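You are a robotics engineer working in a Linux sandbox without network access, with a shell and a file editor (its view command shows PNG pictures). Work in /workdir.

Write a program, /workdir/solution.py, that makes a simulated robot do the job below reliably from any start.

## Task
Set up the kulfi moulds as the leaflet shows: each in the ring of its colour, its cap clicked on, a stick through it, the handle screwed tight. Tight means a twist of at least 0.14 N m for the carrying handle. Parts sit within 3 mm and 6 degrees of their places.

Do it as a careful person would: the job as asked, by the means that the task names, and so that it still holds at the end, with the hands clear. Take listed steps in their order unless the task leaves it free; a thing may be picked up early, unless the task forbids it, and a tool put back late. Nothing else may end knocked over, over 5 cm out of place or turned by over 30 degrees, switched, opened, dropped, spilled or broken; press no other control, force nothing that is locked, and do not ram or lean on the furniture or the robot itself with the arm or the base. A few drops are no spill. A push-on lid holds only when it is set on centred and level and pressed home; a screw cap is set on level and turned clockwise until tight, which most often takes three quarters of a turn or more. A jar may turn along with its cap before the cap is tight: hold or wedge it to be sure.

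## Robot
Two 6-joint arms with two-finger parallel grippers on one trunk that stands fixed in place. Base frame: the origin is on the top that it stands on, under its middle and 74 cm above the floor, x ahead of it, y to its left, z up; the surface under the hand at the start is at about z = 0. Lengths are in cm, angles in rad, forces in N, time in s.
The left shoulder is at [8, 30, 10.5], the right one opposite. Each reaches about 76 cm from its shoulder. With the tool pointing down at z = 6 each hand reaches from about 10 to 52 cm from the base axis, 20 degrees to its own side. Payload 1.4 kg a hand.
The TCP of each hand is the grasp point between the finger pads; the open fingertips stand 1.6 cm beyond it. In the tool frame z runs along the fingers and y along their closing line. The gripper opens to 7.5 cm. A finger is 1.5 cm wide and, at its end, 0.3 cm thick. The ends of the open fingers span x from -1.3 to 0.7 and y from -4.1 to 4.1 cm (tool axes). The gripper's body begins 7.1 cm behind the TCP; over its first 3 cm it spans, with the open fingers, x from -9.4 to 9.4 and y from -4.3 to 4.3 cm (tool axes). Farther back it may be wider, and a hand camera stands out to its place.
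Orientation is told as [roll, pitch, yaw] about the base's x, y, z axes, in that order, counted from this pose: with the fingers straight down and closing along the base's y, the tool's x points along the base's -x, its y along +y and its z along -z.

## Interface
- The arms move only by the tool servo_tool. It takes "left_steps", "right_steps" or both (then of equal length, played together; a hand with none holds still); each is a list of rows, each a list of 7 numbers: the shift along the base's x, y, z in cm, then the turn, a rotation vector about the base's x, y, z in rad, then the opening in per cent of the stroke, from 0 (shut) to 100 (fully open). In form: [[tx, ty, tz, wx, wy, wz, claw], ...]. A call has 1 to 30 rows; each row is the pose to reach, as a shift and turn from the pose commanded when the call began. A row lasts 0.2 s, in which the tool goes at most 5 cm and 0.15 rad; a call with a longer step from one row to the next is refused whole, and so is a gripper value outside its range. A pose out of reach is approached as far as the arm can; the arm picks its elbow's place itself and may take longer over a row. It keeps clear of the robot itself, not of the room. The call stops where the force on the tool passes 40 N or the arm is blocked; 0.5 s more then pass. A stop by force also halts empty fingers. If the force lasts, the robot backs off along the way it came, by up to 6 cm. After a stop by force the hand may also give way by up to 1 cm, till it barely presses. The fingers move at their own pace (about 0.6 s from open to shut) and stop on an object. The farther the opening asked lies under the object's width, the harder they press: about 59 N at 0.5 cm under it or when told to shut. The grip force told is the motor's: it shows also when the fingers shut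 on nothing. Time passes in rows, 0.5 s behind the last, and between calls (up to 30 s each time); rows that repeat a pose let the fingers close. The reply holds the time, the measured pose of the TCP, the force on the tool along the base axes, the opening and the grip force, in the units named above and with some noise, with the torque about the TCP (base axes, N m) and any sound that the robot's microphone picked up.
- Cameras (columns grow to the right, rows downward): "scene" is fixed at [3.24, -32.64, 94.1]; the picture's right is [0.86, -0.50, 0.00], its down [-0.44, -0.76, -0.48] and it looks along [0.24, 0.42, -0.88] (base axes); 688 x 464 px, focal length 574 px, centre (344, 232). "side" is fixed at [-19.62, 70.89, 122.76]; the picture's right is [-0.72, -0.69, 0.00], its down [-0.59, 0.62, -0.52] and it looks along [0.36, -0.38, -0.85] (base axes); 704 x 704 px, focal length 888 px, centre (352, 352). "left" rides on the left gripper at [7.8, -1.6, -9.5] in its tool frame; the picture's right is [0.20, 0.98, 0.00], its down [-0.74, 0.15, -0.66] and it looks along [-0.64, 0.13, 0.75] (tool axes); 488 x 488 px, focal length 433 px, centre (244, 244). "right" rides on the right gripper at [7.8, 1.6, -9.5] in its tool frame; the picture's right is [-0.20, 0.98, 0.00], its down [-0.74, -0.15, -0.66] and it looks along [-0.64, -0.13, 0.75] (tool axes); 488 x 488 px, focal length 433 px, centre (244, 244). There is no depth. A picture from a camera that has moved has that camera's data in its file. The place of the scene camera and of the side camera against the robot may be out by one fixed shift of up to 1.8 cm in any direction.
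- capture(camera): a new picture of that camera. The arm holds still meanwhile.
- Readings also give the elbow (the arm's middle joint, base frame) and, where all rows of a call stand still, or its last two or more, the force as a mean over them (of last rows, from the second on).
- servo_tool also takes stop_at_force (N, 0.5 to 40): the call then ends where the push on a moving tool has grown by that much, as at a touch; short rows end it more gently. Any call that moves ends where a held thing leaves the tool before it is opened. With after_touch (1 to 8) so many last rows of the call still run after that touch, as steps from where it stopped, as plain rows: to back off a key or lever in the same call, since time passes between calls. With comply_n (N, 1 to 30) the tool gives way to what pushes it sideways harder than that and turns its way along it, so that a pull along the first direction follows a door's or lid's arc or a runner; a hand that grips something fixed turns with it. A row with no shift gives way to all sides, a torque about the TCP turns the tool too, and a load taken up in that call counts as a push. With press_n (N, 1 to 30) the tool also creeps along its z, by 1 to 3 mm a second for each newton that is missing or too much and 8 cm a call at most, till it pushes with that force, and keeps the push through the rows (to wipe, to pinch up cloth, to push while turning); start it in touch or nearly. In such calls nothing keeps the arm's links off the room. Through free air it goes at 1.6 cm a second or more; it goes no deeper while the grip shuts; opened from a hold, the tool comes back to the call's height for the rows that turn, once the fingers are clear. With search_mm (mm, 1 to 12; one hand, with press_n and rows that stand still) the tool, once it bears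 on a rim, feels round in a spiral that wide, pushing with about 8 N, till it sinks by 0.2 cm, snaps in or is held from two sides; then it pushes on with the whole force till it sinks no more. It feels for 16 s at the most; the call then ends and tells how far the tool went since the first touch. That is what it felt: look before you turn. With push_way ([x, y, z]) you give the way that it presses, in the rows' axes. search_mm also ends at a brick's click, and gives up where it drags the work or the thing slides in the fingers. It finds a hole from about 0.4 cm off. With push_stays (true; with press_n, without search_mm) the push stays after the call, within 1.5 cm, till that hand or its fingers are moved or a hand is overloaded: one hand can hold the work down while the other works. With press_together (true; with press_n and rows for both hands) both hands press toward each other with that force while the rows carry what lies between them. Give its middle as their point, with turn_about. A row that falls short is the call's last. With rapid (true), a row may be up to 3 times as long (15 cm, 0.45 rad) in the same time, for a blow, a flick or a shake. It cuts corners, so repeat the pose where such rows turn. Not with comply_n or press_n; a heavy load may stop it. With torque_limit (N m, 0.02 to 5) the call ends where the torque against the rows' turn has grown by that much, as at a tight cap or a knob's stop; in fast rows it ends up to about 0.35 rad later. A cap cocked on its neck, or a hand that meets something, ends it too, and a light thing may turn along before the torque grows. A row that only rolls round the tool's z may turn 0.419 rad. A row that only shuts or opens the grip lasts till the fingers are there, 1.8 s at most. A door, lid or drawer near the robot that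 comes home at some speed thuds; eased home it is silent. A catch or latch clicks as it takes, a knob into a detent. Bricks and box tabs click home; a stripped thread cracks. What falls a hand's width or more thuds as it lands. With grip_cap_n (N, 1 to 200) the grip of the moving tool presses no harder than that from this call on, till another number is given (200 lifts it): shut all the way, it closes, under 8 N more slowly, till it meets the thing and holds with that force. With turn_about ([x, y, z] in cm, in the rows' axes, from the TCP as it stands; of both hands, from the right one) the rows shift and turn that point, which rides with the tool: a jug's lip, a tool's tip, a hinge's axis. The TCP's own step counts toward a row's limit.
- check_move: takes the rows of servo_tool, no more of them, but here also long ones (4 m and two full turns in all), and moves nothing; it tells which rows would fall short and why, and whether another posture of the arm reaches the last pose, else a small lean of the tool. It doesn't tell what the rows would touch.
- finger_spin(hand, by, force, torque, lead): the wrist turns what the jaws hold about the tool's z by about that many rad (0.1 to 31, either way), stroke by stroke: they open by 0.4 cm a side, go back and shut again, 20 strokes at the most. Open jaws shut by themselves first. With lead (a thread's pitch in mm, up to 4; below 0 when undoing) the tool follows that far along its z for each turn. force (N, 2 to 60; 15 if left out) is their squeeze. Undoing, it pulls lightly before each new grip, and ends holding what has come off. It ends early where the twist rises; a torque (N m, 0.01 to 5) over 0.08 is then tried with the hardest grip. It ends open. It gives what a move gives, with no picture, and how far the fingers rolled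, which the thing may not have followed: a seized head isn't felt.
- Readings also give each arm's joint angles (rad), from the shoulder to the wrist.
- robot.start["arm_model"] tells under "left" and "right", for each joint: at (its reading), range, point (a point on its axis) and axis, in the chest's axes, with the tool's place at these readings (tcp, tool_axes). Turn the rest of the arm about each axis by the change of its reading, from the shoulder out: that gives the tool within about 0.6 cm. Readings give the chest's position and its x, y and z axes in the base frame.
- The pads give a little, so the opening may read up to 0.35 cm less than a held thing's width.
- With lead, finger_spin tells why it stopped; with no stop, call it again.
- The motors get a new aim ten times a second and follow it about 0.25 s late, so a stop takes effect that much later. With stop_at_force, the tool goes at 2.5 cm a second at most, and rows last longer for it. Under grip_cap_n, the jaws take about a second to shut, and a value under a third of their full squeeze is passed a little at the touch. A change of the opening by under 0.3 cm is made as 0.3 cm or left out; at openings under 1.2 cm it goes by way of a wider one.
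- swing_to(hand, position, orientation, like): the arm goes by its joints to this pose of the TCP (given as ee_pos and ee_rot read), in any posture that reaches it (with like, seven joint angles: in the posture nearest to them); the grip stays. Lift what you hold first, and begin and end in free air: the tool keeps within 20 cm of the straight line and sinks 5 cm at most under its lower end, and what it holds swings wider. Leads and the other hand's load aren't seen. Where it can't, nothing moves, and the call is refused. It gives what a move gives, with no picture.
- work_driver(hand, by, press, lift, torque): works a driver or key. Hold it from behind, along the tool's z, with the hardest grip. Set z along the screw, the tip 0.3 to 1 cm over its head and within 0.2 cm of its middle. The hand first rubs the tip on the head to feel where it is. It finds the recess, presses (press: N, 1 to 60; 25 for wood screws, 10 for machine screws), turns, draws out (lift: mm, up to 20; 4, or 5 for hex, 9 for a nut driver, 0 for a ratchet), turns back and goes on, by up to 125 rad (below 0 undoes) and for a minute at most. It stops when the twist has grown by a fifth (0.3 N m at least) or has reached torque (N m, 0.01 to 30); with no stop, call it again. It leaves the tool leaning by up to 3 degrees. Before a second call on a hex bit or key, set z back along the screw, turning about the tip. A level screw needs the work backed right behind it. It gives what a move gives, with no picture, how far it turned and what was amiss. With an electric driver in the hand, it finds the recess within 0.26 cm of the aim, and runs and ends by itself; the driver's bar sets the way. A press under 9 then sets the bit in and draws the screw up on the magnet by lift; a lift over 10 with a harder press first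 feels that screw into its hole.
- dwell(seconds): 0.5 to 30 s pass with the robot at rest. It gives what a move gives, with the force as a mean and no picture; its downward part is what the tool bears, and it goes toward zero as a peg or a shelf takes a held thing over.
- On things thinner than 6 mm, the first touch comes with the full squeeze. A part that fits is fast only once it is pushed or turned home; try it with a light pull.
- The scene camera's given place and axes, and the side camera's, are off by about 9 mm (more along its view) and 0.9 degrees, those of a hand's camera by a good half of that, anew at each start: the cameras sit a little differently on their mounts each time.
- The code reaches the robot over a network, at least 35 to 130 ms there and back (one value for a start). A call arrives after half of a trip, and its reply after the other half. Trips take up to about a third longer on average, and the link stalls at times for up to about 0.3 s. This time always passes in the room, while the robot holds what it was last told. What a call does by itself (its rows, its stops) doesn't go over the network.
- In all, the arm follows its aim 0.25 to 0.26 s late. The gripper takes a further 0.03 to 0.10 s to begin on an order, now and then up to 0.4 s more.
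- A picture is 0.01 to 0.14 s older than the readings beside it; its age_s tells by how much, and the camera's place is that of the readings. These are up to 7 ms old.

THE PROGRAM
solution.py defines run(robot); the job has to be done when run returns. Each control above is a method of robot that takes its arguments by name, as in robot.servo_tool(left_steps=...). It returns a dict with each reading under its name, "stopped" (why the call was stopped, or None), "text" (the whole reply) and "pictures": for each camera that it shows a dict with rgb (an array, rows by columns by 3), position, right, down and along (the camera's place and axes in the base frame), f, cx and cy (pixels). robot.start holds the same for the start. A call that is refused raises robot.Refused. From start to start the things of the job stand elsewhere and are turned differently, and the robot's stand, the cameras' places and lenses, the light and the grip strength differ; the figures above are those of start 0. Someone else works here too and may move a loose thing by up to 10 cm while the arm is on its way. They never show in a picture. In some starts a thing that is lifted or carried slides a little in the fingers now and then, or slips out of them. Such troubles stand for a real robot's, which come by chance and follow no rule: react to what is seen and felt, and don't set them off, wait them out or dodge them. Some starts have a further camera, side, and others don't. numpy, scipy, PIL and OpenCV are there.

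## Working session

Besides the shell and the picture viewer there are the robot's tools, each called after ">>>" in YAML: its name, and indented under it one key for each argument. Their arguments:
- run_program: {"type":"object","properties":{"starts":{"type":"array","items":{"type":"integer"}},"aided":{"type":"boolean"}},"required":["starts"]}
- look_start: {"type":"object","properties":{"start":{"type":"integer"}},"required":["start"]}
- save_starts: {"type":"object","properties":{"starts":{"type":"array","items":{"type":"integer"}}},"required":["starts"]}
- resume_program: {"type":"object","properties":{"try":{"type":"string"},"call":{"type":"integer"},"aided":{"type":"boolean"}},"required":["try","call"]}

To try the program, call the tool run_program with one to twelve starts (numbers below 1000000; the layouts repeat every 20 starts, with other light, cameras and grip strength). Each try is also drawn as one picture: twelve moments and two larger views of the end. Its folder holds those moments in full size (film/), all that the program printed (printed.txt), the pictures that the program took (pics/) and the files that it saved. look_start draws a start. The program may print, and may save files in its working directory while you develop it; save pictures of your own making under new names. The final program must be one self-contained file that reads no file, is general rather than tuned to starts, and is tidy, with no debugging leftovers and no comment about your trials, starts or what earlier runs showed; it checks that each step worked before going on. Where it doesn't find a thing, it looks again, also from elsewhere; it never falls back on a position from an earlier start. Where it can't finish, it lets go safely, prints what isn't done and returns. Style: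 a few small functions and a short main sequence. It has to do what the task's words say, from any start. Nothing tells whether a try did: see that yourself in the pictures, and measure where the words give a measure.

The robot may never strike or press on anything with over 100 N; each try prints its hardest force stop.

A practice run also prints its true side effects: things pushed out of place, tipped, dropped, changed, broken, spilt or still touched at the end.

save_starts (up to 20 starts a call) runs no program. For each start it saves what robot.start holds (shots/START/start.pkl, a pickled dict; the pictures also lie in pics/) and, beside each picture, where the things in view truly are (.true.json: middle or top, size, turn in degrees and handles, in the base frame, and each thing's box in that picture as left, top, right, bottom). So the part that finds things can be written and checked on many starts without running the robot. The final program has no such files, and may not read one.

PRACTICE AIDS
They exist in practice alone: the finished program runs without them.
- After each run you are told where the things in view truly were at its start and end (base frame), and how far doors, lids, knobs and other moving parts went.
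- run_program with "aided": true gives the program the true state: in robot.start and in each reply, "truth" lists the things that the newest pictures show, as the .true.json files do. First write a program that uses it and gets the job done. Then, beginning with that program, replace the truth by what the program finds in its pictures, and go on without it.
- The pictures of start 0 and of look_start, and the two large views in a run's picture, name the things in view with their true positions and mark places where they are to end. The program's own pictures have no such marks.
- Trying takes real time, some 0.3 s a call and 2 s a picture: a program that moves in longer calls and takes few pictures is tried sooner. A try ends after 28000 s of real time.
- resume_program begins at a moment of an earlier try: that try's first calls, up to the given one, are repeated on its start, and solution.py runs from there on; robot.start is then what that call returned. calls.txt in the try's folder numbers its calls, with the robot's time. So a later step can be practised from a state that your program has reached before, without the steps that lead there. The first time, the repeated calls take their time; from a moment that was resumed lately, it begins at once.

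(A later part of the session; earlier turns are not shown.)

View /workdir/v/m.png

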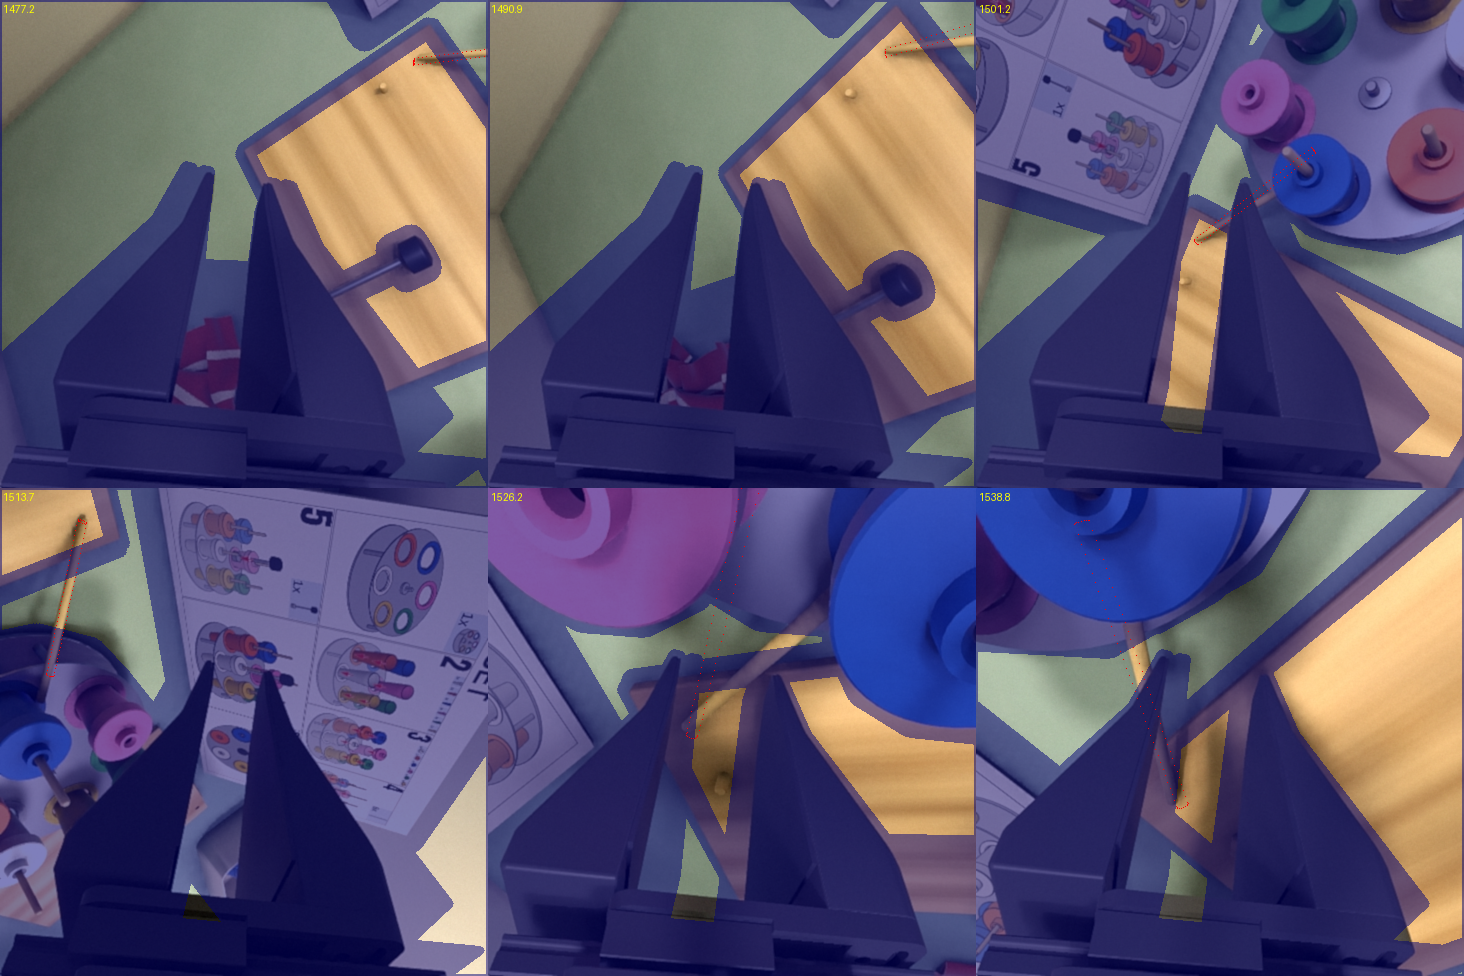

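```bash
cd /workdir; ls; diff solution.py /tmp/sol035.py && echo same; wc -l src/* solution.py
```

```text
dev
mk.sh
mkfinal.sh
pics
runs
shots
solution.py
src
start0
v
same
   154 src/10_geometry.py
   157 src/20_arm.py
   128 src/30_room.py
   261 src/40_vision.py
    79 src/45_eyes.py
   144 src/50_things.py
   290 src/60_scene.py
   142 src/70_plan.py
   278 src/80_look.py
   574 src/85_job.py
    18 src/90_main.py
  2213 solution.py
  4438 total
```

```bash
cd /workdir; cat src/85_job.py
```

```text
# ---------------------------------------------------------------- handling parts

PITCH = 0.125 / (2 * np.pi)     # how far the handle's thread advances for each rad
TIGHT = 0.2                     # the twist (N m) at which it counts as tight
PATIENCE = 2950                 # the time (s) after which no new move is begun
SLIPS = turn(1, np.arange(-45, 46, 9) * DEG)     # how a part may turn between the pads


class Job(Watcher):
    """Takes the parts home. missed: the parts that the last search didn't turn up. setbacks: the failed goes, by hand, kind of part and ring."""

    def __init__(self, robot):
        super().__init__(robot)
        self.missed, self.setbacks = [], Counter()

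    @property
    def time(self):
        return max(hand.reply["time_s"] for hand in self.hands)

    def tell(self, news):
        print(f"{self.time:5.0f} s: {news}")

    def guesses(self, view, part):
        """Where a part is taken to be, then where else a view has it, then how else it may rest about there."""
        yield part.pose
        if part.shown is STICK_IN_HOLDER:
            yield from part.pose @ IN_HOLE
        elif not part.done:
            fit = self.scene.search(part, Overhead([view], part.middle - 16, part.middle + 16))
            yield from [fit.pose] if fit and fit.merit > 0.35 else []
            yield from self.scene.resting(part.shape, part.pose)
            yield from shift(circle(1.4, 0, 6)[0]) @ part.pose if part.shape is HANDLE else []

    def spot(self, hand, part, slack):
        """Notes exactly where a part is, looking round it if it has been moved."""
        view = self.scene.bare(self.look(hand), part) if part.shown is STICK else self.look(hand)
        best, found = 0.48, None
        for guess in self.guesses(view, part):
            clear = next(self.scene.unhidden([view], apply(guess, part.shown.core)[1], *self.scene.stack(part)))
            loose = 0.015 if guess[2, 2] > 0.998 else 0.06
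            fit = look_closely(part.shown, part.shade, guess, [clear], np.array([slack, slack, 0.6 * slack, loose, loose, 0.1]))
            merit = fit.support - 0.8 * max(0.3 - fit.filled, 0) - 0.08 * (guess is not part.pose)
            if merit > best and fit.seen > 20:
                best, found = merit, fit.pose
            if best > 0.64:
                break
        if found is not None:
            hole = 3.5 * UP
            part.pose = shift(pos(found @ shift(hole)) - hole) if part.shown is STICK_IN_HOLDER else found
        elif not part.done:
            part.pose = None
            raise Failed(f"the {part} isn't where it was")

    def take(self, move, lift):
        hand, part, leeway = move.hand, move.part, move.leeway + 0.35
        hand.opening = part.opening
        for _ in range(4):
            self.travel(hand, hand.inverse(shift(part.approach(move.tool)) @ move.tool))
            self.spot(hand, part, 0.7)
            move = Move(self, [hand], part, move.goal, leeway, under_way=True)
            if move.cost == np.inf:
                raise Failed(f"the {part} can't be taken as planned")
            if np.linalg.norm(difference(shift(part.approach(move.tool)) @ move.tool, hand.pose) * [1, 1, 1, 6, 6, 6]) < 2:
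                break
        grip = inv(part.pose) @ move.tool
        hand.line(shift(0.55 * part.approach(move.tool)) @ move.tool, 1.0)
        self.spot(hand, part, 0.3)
        tool = part.pose @ grip
        if np.linalg.norm(difference(tool, move.tool) * [1, 1, 1, 9, 9, 9]) > 1.7:
            raise Failed(f"the {part} has moved")
        hand.line(tool, 0.6)
        hand.settle(tool, within=0.15, height=0.2)
        if np.linalg.norm(pos(tool) - pos(hand.pose)) > 0.8:
            hand.line(shift(part.approach(tool)) @ tool, 1.0)
            raise Failed(f"something is in the way of taking the {part}")
        hand.grip(0, part.force)
        hand.part, hand.held = part, clamped(inv(hand.pose) @ part.pose)
        hand.check_grip()
        hand.line(shift(lift * UP) @ hand.pose, 1.0)
        if part.shape is STICK and (hand.force[2] < -5.5 or np.linalg.norm(hand.torque) > 0.25):
            hand.line(tool, 0.5)
            self.let_go(hand)
            raise Failed("the stick is caught")

    def hover(self, hand, goal, depth):
        """The tool pose at which the held part best waits over its goal."""
        tools, costs = rate_puts(self.room(hand, hand.part), hand.part, inv(hand.held)[None], goal, depth, 1)
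        if costs.min() == np.inf:
            raise Failed(f"the {hand.part} can't be put there as it is held")
        costs += np.tanh(4 * np.linalg.norm(tools[..., :3, 1] - hand.pose[:3, 1], axis=-1))
        return shift((depth + HOVER) * UP) @ tools[0, costs.argmin()]

    def sight_load(self, hand, *views):
        """Notes how the part sits in the hand, by some views of it. Tells whether they show it."""
        part, views = hand.part, [copy.copy(view) for view in views]
        for view in views:
            view.pose = inv(hand.pose) @ view.pose
        shape, slack = part.top if part.done else part.shape, np.array([0.8, 0.12, 0.5, 0.012, 0.12, 0.012])
        if part.thin:
            slack = slack * ([0.3, 1, 0.3, 1, 0.3, 1] if len(views) == 1 else [1.4, 6 if shape is HANDLE else 1, 1.5, 1, 1, 1])
        fit = look_closely(shape, part.shade, hand.held, views, slack)
        if fit.support < (0.55 if shape is HANDLE else 0.66) and len(views) > part.thin and not part.done:
            slipped = [look_closely(shape, part.shade, held, views, slack * [1.2, 1, 2, 1, 1, 1]) for held in SLIPS @ hand.held]
            best = max(slipped, key=lambda fit: fit.support * (1 + fit.filled))
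            fit = best if best.support * (1 + best.filled) > 1.1 * fit.support * (1 + fit.filled) else fit
        if fit.support > 0.45:
            hand.held = fit.pose
        return fit.support > 0.45

    def sight_seat(self, view, part, slack, note=True):
        """The part's seat as a view has it, going by the whole stand and then by the part under it; None if the view doesn't show it."""
        scene, view, under = self.scene, self.without_loads(view), self.scene.under(part)
        stand = scene.fit_stand(view, scene.stand, np.array([slack, slack, 0.6 * slack, 0.015, 0.015, slack / 12]))
        error, seat, support = stand.pose @ inv(scene.stand), scene.seat(part), stand.support
        if under:
            view.pose = inv(error) @ view.pose
            clear = next(scene.unhidden([view], apply(under.pose, under.top.core)[1], part, *scene.stack(under)))
            fit = look_closely(under.top, under.shade, under.pose, [clear], np.array([0.4, 0.4, 0.01, 0.01, 0.01, 0.01]))
            if fit.support > 0.55 and fit.seen > 55 and fit.filled > 0.5:
                seat, support = fit.pose @ shift(-under.rest * UP), support + fit.support - 0.55
        if support < 0.45 or stand.seen < 40:
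            return None
        if note:
            if under:
                under.pose = seat @ shift(under.rest * UP)
            scene.move_stand(stand.pose)
        return error @ seat

    def find_seat(self, hand):
        """Carries the held part to where its seat is in sight, and finds the stand anew if it has been moved."""
        part, scene = hand.part, self.scene
        for _ in range(3):
            hover = self.hover(hand, scene.home(part.ring, part.seat), part.entry - part.seat)
            self.travel(hand, self.vantage(hand, hover, pos(scene.home(part.ring, part.entry))))
            hand.check_grip()
            view = self.look(hand)
            self.sight_load(hand, view)
            seat = self.sight_seat(view, part, 0.7)
            if seat is not None:
                return seat
            self.stand_views()
        raise Failed(f"the place for the {part} can't be made out")

    def side_view(self, hand, seat):
        """The other hand's view of the held part, set right by the seat in it."""
        part, view = hand.part, self.look(self.other(hand))
        there = self.sight_seat(view, part, 0.7, False)
        if there is None:
            raise Failed(f"the place for the {part} is out of sight")
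        view.pose = shift(pos((seat - there) @ shift(part.entry * UP))) @ view.pose
        return next(self.scene.unhidden([view], pos(hand.pose @ hand.held) + UP, *self.scene.stack(part)))

    def sight_handle(self, hand, seat):
        """Notes how the handle sits in the hand, which hides it from its own camera, by two views from the other. Tells whether they show it."""
        point, first = pos(seat) + Handle.entry * UP, self.side_view(hand, seat)
        self.watch(hand, point, unit(pos(first.pose) - point), [0.65, 0, 0])     # from behind, it is white on the white leaflet
        return self.sight_load(hand, first, self.side_view(hand, seat))

    def measure(self, hand, seat, slack):
        """Looks at the held part and its seat together. Returns the seat's frame."""
        hand.check_grip()
        part = hand.part
        if part is self.scene.handle:
            self.sight_handle(hand, seat)
            return seat
        view = self.look(hand)
        if not part.thin:
            self.sight_load(hand, view)
        here = self.sight_seat(view, part, slack)
        seat = seat if here is None else here
        if part.thin:
            self.sight_load(hand, view, self.side_view(hand, seat))
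        return seat

    def line_up(self, hand, seat):
        """Holds the part just over its seat. Returns the seat's frame as seen from there."""
        part = hand.part
        for n in range(5):
            trial = part.thin and n == 0
            tool = hand.over(seat, part.gap + 1.2 * trial)
            if np.linalg.norm(rotvec(np.array([tool, hand.holding(seat, 0)]) @ inv(hand.pose)), axis=1).min() > 12 * DEG:
                raise Failed(f"the {part} has turned in the fingers")
            hand.settle(tool, pos(hand.held), within=0.05)
            seat = self.measure(hand, seat, 0.25 if n else 0.45)
            height = hand.foot(seat)[2] - part.entry
            miss = difference(hand.pose @ hand.held, hand.over(seat, height) @ hand.held)
            ev("miss", miss[:2], round(height, 2), miss[3:5] / DEG)
            if np.hypot(*miss[:2]) < part.play and np.linalg.norm(miss[3:]) < 2.5 * DEG and not trial:
                break
        return seat

    def lower(self, hand, aim, depth):
        """Lowers the held part by depth into the seat that it is over. A thin one goes no further once it strays, as it would drag its seat along."""
        part, foot = hand.part, pos(hand.held)
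        hand.dip(hand.over(aim, 0.45), foot)
        hand.trim(hand.over(aim, hand.foot(aim)[2] - part.entry), foot, 0.05)
        ev("ready", hand.foot(aim), hand.force)
        for within in (0.3, 0.45):
            if part.thin and np.hypot(*hand.foot(aim)[:2]) > within:
                return
            hand.dip(hand.over(aim, -0.6), foot)
        ev("dipped", hand.foot(aim), hand.force)
        if depth > 0.6 and (not part.thin or np.hypot(*hand.foot(aim)[:2]) < 0.45 and hand.foot(aim)[2] < part.entry - 0.15):
            hand.line(hand.holding(aim, part.entry - depth), 0.25)

    def enter(self, hand, seat, depth):
        """Lines the held part up and lowers it by depth into its seat, anew if it meets the rim. Returns the seat's frame.

        A stretched arm tends to land a part beyond its aim, so it aims short; after a miss it aims a wide part the other way.
        """
        part = hand.part
        amends = np.clip(0.15 - 0.5 * hand.q[1], -0.12, 0) * unit(pos(seat - hand.base) * [1, 1, 0])
        for _ in range(part.tries):
            seat = self.line_up(hand, seat)
            self.lower(hand, shift(amends) @ seat, depth)
            ev("enter", hand.foot(seat), hand.force)
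            if hand.foot(seat)[2] < part.entry - max(depth / 2, depth - 0.55):
                return seat
            if not part.thin:
                amends = (amends - 0.8 * pos(hand.pose @ hand.held - seat) * [1, 1, 0]).clip(-0.18, 0.18)
            hand.dip(hand.over(seat, part.gap), pos(hand.held))
        raise Failed(f"the {part} doesn't go in")

    def let_go(self, hand):
        part = hand.part
        ways = shift(np.outer([0.4, 0.55, 0.7, 0.85, 1], placed(part, hand.pose @ hand.held).approach(hand.pose)))
        hand.relax()
        hand.grip(min(hand.width + 1.4, FULL_OPENING))
        hand.part = None
        with suppress(Failed):
            hand.line(ways[np.sum(hand.inverse(ways[1:] @ hand.pose)[:, 2] > LOWER[2])] @ hand.pose, 1.0)

    def set_down(self, hand, goal, depth=1.0):
        """Puts the held part on the table."""
        part = hand.part
        self.travel(hand, hand.inverse(self.hover(hand, goal, depth)))
        hand.check_grip()
        self.sight_load(hand, self.look(hand))
        hand.settle(shift(depth * UP) @ hand.holding(goal, 0), pos(hand.held), within=0.15)
        hand.line(shift(-0.15 * UP) @ hand.holding(goal, 0), 0.25)
        part.pose = self.scene.resting(part.shape, goal)[0]
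        self.let_go(hand)

    def seat_mould(self, hand, seat):
        seat = self.enter(hand, seat, 1.2)
        hand.line(hand.holding(seat, 2.0), 0.6)
        hand.settle(hand.holding(seat, 1.6), pos(hand.held))
        hand.line(hand.holding(seat, Mould.seat), 0.25)

    def seat_cap(self, hand, seat):
        """Presses the cap ever harder until it clicks, and takes a fresh grip if it doesn't."""
        hand.snapped = False
        seat = self.enter(hand, seat, 0.6)
        tool = hand.holding(seat, Cap.seat + 0.1)
        for _ in range(3):
            with suppress(Failed):
                for _ in range(7):
                    if not hand.snapped:
                        hand.press(5, pos(hand.held))
                        ev("press", hand.foot(seat), hand.force)
            if hand.snapped:
                return
            hand.relax()
            hand.grip(hand.width + 1.2)
            hand.settle(tool, within=0.15)
            hand.grip(0, Cap.force)
            hand.check_grip()
        raise Failed(f"the {hand.part} doesn't click")

    def seat_stick(self, hand, seat):
        seat = self.enter(hand, seat, 1.9)
        hand.line(hand.holding(seat, Stick.seat), 0.5)
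        ev("stick", hand.foot(seat), hand.force)
        if hand.foot(seat)[2] > Stick.seat + 1:
            raise Failed("the stick is stuck")

    def seat_handle(self, hand, seat):
        hand.part.tight = False
        self.enter(hand, seat, 0.6)
        for _ in range(2):
            hand.press(3, pos(hand.held))
        ev("handle", hand.foot(seat), hand.force)
        sunk = hand.foot(seat)[2] < Handle.seat + 0.3
        if not (sunk and self.sight_handle(hand, seat) and np.hypot(*hand.foot(seat)[:2]) < 0.9):
            raise Failed("the handle doesn't go onto its stud")
        ev("handle seen", hand.foot(seat), (inv(seat) @ hand.pose @ hand.held)[:3, 2])

    def stroke(self, hand):
        """The tool poses of the widest clockwise turn that the hand can give the handle as it holds it."""
        axis = pos(hand.pose @ hand.held @ shift(KNOB.core[1]))
        tools = shift(axis) @ headings(5, 65)[::-1] @ shift(-axis) @ hand.pose
        q, here = hand.inverse(tools), len(tools) // 2
        able = (joint_room(q) > 0.1) & (q[:, 2] > 0.65) & (self.room(hand, hand.part).gaps(q, 4.5).min(-1) > 0.6)
        return tools[here - np.cumprod(able[here - 1::-1]).sum():here + 1 + np.cumprod(able[here + 1:]).sum()]

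    def screw(self, hand):
        """Turns the handle stroke by stroke, until a fresh grip meets the tightening torque at once.

        The joints' friction may end a stroke too, so the limit rises while strokes end early with little twist.
        """
        self.park(self.other(hand))
        tools, turned, limit = self.stroke(hand), 0, TIGHT
        travel = np.clip(pos(hand.pose @ hand.held)[2] - Handle.rest, 0.2, 0.5)
        while turned < 7 * 360 * DEG and len(tools) > 4:
            path, before = hand.inverse(shift(-min(PITCH * turned, travel) * UP) @ tools), hand.pose
            stopped = hand.follow(path[abs(path - hand.q).sum(1).argmin():], torque_limit=limit)
            angle = -difference(hand.pose, before)[5]
            stuck = stopped and angle < 25 * DEG
            ev("turn", round((turned + angle) / DEG), stopped, hand.torque)
            if stuck and turned and (-hand.torque[2] > TIGHT or limit > 2 * TIGHT):
                return self.wrench(hand)
            turned, limit = turned + max(angle, 20 * DEG), limit + 0.07 if stuck else TIGHT
            hand.relax()
            hand.grip(4.4)
            hand.follow(path[abs(path - hand.q).sum(1).argmin()::-1])
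            hand.settle(hand.forward(path[0]), within=0.15)
            hand.grip(0, Handle.force)
            hand.check_grip()
        raise Failed("the handle doesn't get tight")

    def wrench(self, hand):
        """Gives the snug handle a last, slow and firm twist."""
        axis = pos(hand.pose @ hand.held @ shift(KNOB.core[1]))
        hand.part.tight = True
        hand.follow(hand.inverse(shift(axis) @ turn(2, -np.arange(1, 9) * 2 * DEG) @ shift(-axis) @ hand.pose), torque_limit=0.35)
        self.tell(f"the handle holds a twist of {-hand.torque[2]:.2f} N m")

    def lift_clear(self, hand):
        """Draws the held part up out of its seat."""
        hand.check_grip()
        hand.line(shift(max(hand.part.entry + HOVER - pos(hand.pose @ hand.held)[2], 0) * UP) @ hand.pose, 0.6)

    def mend_seat(self, hand):
        """After a miss, looks at the mould and has the other hand set it upright if it leans. A stick may go to another ring instead."""
        def trouble(ring):
            stick = placed(part, part.pose, ring)
            puts = rate_puts(self.room(hand, part), part, inv(hand.held)[None], scene.home(ring, part.seat), part.entry - part.seat, 1)[1]
            return min(puts.min(), 99) + awkwardness(self, hand, stick) + 100 * (scene.lean(scene.under(stick)) > 0.45)

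        part, scene, under = hand.part, self.scene, self.scene.under(hand.part)
        self.sight_home(under, self.stand_views())
        move = Move(self, [self.other(hand)], under, leeway=0.3) if scene.lean(under) > 0.3 else None
        if move and move.cost < 25:
            self.attempt(move)
        if part.thin:
            part.ring = min(scene.free_rings, key=trouble)
        if scene.lean(scene.under(part)) > 0.6:
            raise Failed(f"the mould for the {part} leans")

    def bring_home(self, hand):
        """Puts the held part into its seat, in a few goes."""
        part, scene = hand.part, self.scene
        for left in reversed(range(3 + isinstance(part, Stick))):
            try:
                seat = self.find_seat(hand)
                self.travel(hand, hand.inverse(self.hover(hand, shift(pos(seat) + part.seat * UP), part.entry - part.seat)))
                if part.thin:
                    self.watch(hand, pos(seat) + (part.entry + 0.5) * UP, np.cross(UP, hand.pose[:3, 1]), 0.7 * UP)
                return {Mould: self.seat_mould, Cap: self.seat_cap, Stick: self.seat_stick, Handle: self.seat_handle}[type(part)](hand, seat)
            except Failed as failure:
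                self.tell(failure)
                hand.check_grip()
                self.setbacks[hand, type(part), part.ring] += 1
                if not left:
                    raise
            self.lift_clear(hand)
            if scene.under(part):
                self.mend_seat(hand)

    def carry_out(self, move):
        """Takes a part to its goal, or mends it if it is home already."""
        hand, part = move.hand, move.part
        if move.goal is not None:
            self.take(move, part.lift)
            return self.set_down(hand, move.goal)
        if not part.done:
            self.take(move, part.lift)
            self.bring_home(hand)
            self.scene.note_home(part)
            self.tell(f"the {part} is in its place")
        elif part.tight:
            self.straighten(move)
        else:
            self.take(move, 0)
        if not part.tight:
            self.screw(hand)
        self.let_go(hand)

    def put_aside(self, hand):
        """Puts the held part back where it was or on a free place; tilted, if it can't be put down square as it is held."""
        part, scene = hand.part, self.scene
        self.lift_clear(hand)
        goals, room = [] if part.shown is STICK_IN_HOLDER else [(-2, part.pose)], self.room(hand, part)
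        for spot in staging_places(self, part, 5):
            goals += [(0, goal) for goal in (scene.lying_at(spot, part.shape) if part.thin else [spot])]
            for tool in hand_pose(0, np.array([-35, -15, 10]) * DEG):
                balls = carried(tool, np.vstack([hand.load, hand_balls(hand.side, hand.width)]))
                tilted = shift([*-placed(part, tool @ hand.held).middle[:2], 0.2 - (balls[:, 2] - balls[:, 3]).min()]) @ tool @ hand.held
                goals += [(15 + 20 * abs(tilted[2, 2] - (not part.thin)), goal) for goal in spot @ headings(60) @ tilted]
        costs = [cost + rate_puts(room, part, inv(hand.held)[None], goal, 1, 0.5)[1].min() for cost, goal in goals]
        if not goals:
            raise Failed(f"there is no free place for the {part}")
        self.set_down(hand, goals[np.argmin(costs)][1])

    def recover(self):
        """Puts down what a hand still holds, or lets go of it if it is home or there is no other way, and gets the hands clear."""
        for hand in sorted(self.hands, key=lambda hand: hand.part is None or not hand.part.done):
            part = hand.part
            if part is not None and not part.done:
                with suppress(Failed):
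                    self.put_aside(hand)
            if hand.part is not None:
                part.pose = part.pose if part.done else None
                with suppress(Failed):
                    self.let_go(hand)
        for hand in self.hands * 2:
            with suppress(Failed):
                self.park(hand)

    def stand_views(self):
        """Finds the stand exactly. Returns views of it from above, each set right by the stand in it."""
        scene = self.scene
        for _ in range(3):
            views = []
            for view in self.scan(apply(scene.stand, RING_PLACES + 9 * UP), np.full(len(RING_PLACES), 2.2), 4):
                fit = self.spot_stand(view, pos(scene.stand) - 22, pos(scene.stand) + 22)
                if fit and fit.seen > 300:
                    scene.move_stand(fit.pose)
                    view.pose = inv(fit.pose) @ view.pose
                    views.append(view)
            for view in views:
                view.pose = scene.stand @ view.pose
            if len(views) > 1:
                return views
            self.locate_stand()
        raise Failed("the stand can't be looked over")

    def sight_home(self, part, views):
        """Notes how a part stands in its place. Tells whether some views show it there."""
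        scene, rest = self.scene, shift(part.rest * UP)
        seat = scene.seat(part) if part.thin else scene.home(part.ring, 0)
        clear = list(scene.unhidden(views, apply(seat @ rest, part.top.core)[1], *scene.stack(part)))
        fit = look_closely(part.top, part.shade, seat @ rest, clear, np.array([0.8, 0.8, 0.3, 0.03, 0.03, 0.01]))
        if fit.support < 0.66 and not part.thin:
            tipped = [look_closely(part.top, part.shade, guess, clear, np.array([0.3, 0.3, 0.15, 0.03, 0.03, 0.01])) for guess in seat @ IN_RING @ rest]
            fit = max([fit] + tipped, key=lambda other: other.support * (1 + other.filled) * (1.1 if other is fit else 1))
        ev("inspect", part, round(fit.support, 2), round(fit.filled, 2), pos((fit.pose - seat @ rest) @ shift(part.shape.length * UP)))
        seen = fit.support > 0.45 and fit.filled > 0.3
        if seen and not part.thin:
            part.pose = shift((part.rest - pos(fit.pose)[2]) * UP) @ fit.pose
        return seen

    def inspect(self, parts):
        """Looks whether parts are home. Those that turn up elsewhere count as not done; returns those that lean or are loose."""
        views = self.stand_views()
        missing = [part for part in parts if not self.sight_home(part, views)]
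        for part in missing:
            part.done, part.pose = False, None
        try:
            self.find(missing, [], (0.58, 0.52, 0.48))
        finally:
            for part in missing:
                if part.pose is None:
                    self.scene.note_home(part)
        return [part for part in parts if part.done and (not part.tight or not part.thin and self.scene.lean(part) > 0.3)]

    def mending_move(self):
        """A move that sets upright a mould which is known to lean, or None."""
        tops = [cap if cap.done else mould for mould, cap in zip(self.scene.moulds, self.scene.caps) if mould.done]
        moves = (next_move(self, [part]) for part in tops if self.scene.lean(part) > 0.45 and len(part.failed_tools) < 2)
        return next(filter(None, moves), None)

    def straighten(self, move):
        """Lifts a leaning mould a little, by itself or by its cap, and sets it down upright."""
        hand, part, scene = move.hand, move.part, self.scene
        self.take(move, 0.4)
        view = self.look(hand)
        self.sight_load(hand, view)
        fit = scene.fit_stand(view, scene.stand, np.array([0.5, 0.5, 0.3, 0.015, 0.015, 0.04]))
        seat = (fit.pose @ inv(scene.stand) if fit.support > 0.5 else np.eye(4)) @ scene.home(part.ring, 0)
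        hand.settle(hand.holding(seat, part.rest + 0.4), pos(hand.held), within=0.05)
        hand.line(hand.holding(seat, part.rest - 0.05), 0.2)
        for straightened in reversed(scene.stack(part)):
            scene.note_home(straightened)
        self.tell(f"the {part} is set upright")

    def next_move(self, parts):
        """Plans for the parts that are not home yet. Those that are lost are looked for, and left till last if they don't turn up."""
        if any(isinstance(part, Stick) and part.pose is None and part not in self.missed for part in parts):
            self.find_holder()
        lost = [part for part in parts if part.pose is None]
        self.find(lost if len(lost) == len(parts) else [part for part in lost if part not in self.missed], [], (0.58, 0.52, 0.45, 0.37))
        self.missed, found = ([part for part in parts if (part.pose is None) is missing] for missing in (True, False))
        if not found:
            self.check_homes(parts)
            raise Failed(f"the {parts[0]} doesn't lie about")
        if isinstance(parts[0], Stick):
            self.share_rings(found)
        move = next_move(self, found)
        if move is None:
            for part in found:
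                part.pose = None
            raise Failed(f"no way to take the {found[0]} home")
        return move

    def share_rings(self, sticks):
        """Gives each stick the free ring that suits it best, and a lying one the handier end for its foot."""
        for stick in sticks:
            poses = [stick.pose] + [stick.pose @ shift(STICK.length * UP) @ turn(0, np.pi)] * int(stick.lying)
            ways = [placed(stick, pose, ring) for pose in poses for ring in self.scene.free_rings]
            best = min(ways, key=lambda way: Move(self, self.hands, way, leeway=0.3).cost)
            stick.pose, stick.ring = best.pose, best.ring

    def check_homes(self, parts):
        """Notes which of some lost parts are in their places after all."""
        views = self.stand_views()
        for part in parts:
            for part.ring in self.scene.free_rings if isinstance(part, Stick) else [part.ring]:
                self.scene.note_home(part)
                if self.sight_home(part, views):
                    break
                part.done, part.pose = False, None

    def attempt(self, move):
        """Carries out a move; if it fails, that grip is less liked from then on."""
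        try:
            self.carry_out(move)
        except Failed:
            move.part.failed_tools += (move.tool,)
            raise
        move.part.failed_tools = ()

    def install(self, parts):
        """Takes parts home one by one, looks them over and mends them, going on after a mishap."""
        rounds, mishaps = 0, 0
        for _ in range(4 * len(parts) + 12):
            if mishaps > 9 or self.time > PATIENCE:
                break
            try:
                checkpoint(self)
                left = [part for part in parts if not part.done]
                if left:
                    self.attempt(self.mending_move() or self.next_move(left))
                    continue
                faulty, rounds = self.inspect([cap for cap in self.scene.caps if cap.done and cap not in parts] + parts), rounds + 1
                if all(part.done for part in parts) and (not faulty or rounds > 4):
                    return
                for move in filter(None, (next_move(self, [part]) for part in faulty)):
                    self.attempt(move)
            except Exception as mishap:
                self.tell(f"mishap: {mishap}")
                self.recover()
                mishaps += 1
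        if not all(part.done for part in parts):
            raise Failed(f"not every {type(parts[0]).__name__.lower()} could be put in its place")

    def lay_out(self, parts):
        """Moves the parts that can't be taken home from where they lie."""
        for part in parts:
            try:
                checkpoint(self)
                move = self.next_move([part])
                if move.goal is not None:
                    self.attempt(move)
            except Failed:
                self.recover()

    def finish(self):
        """Lets go, gets the hands clear and tells what isn't done."""
        self.recover()
        left = [str(part) for part in self.scene.parts if not (part.done and part.tight)]
        print("Not done: " + ", ".join(left) if left else "The kulfi set is put together.")
```

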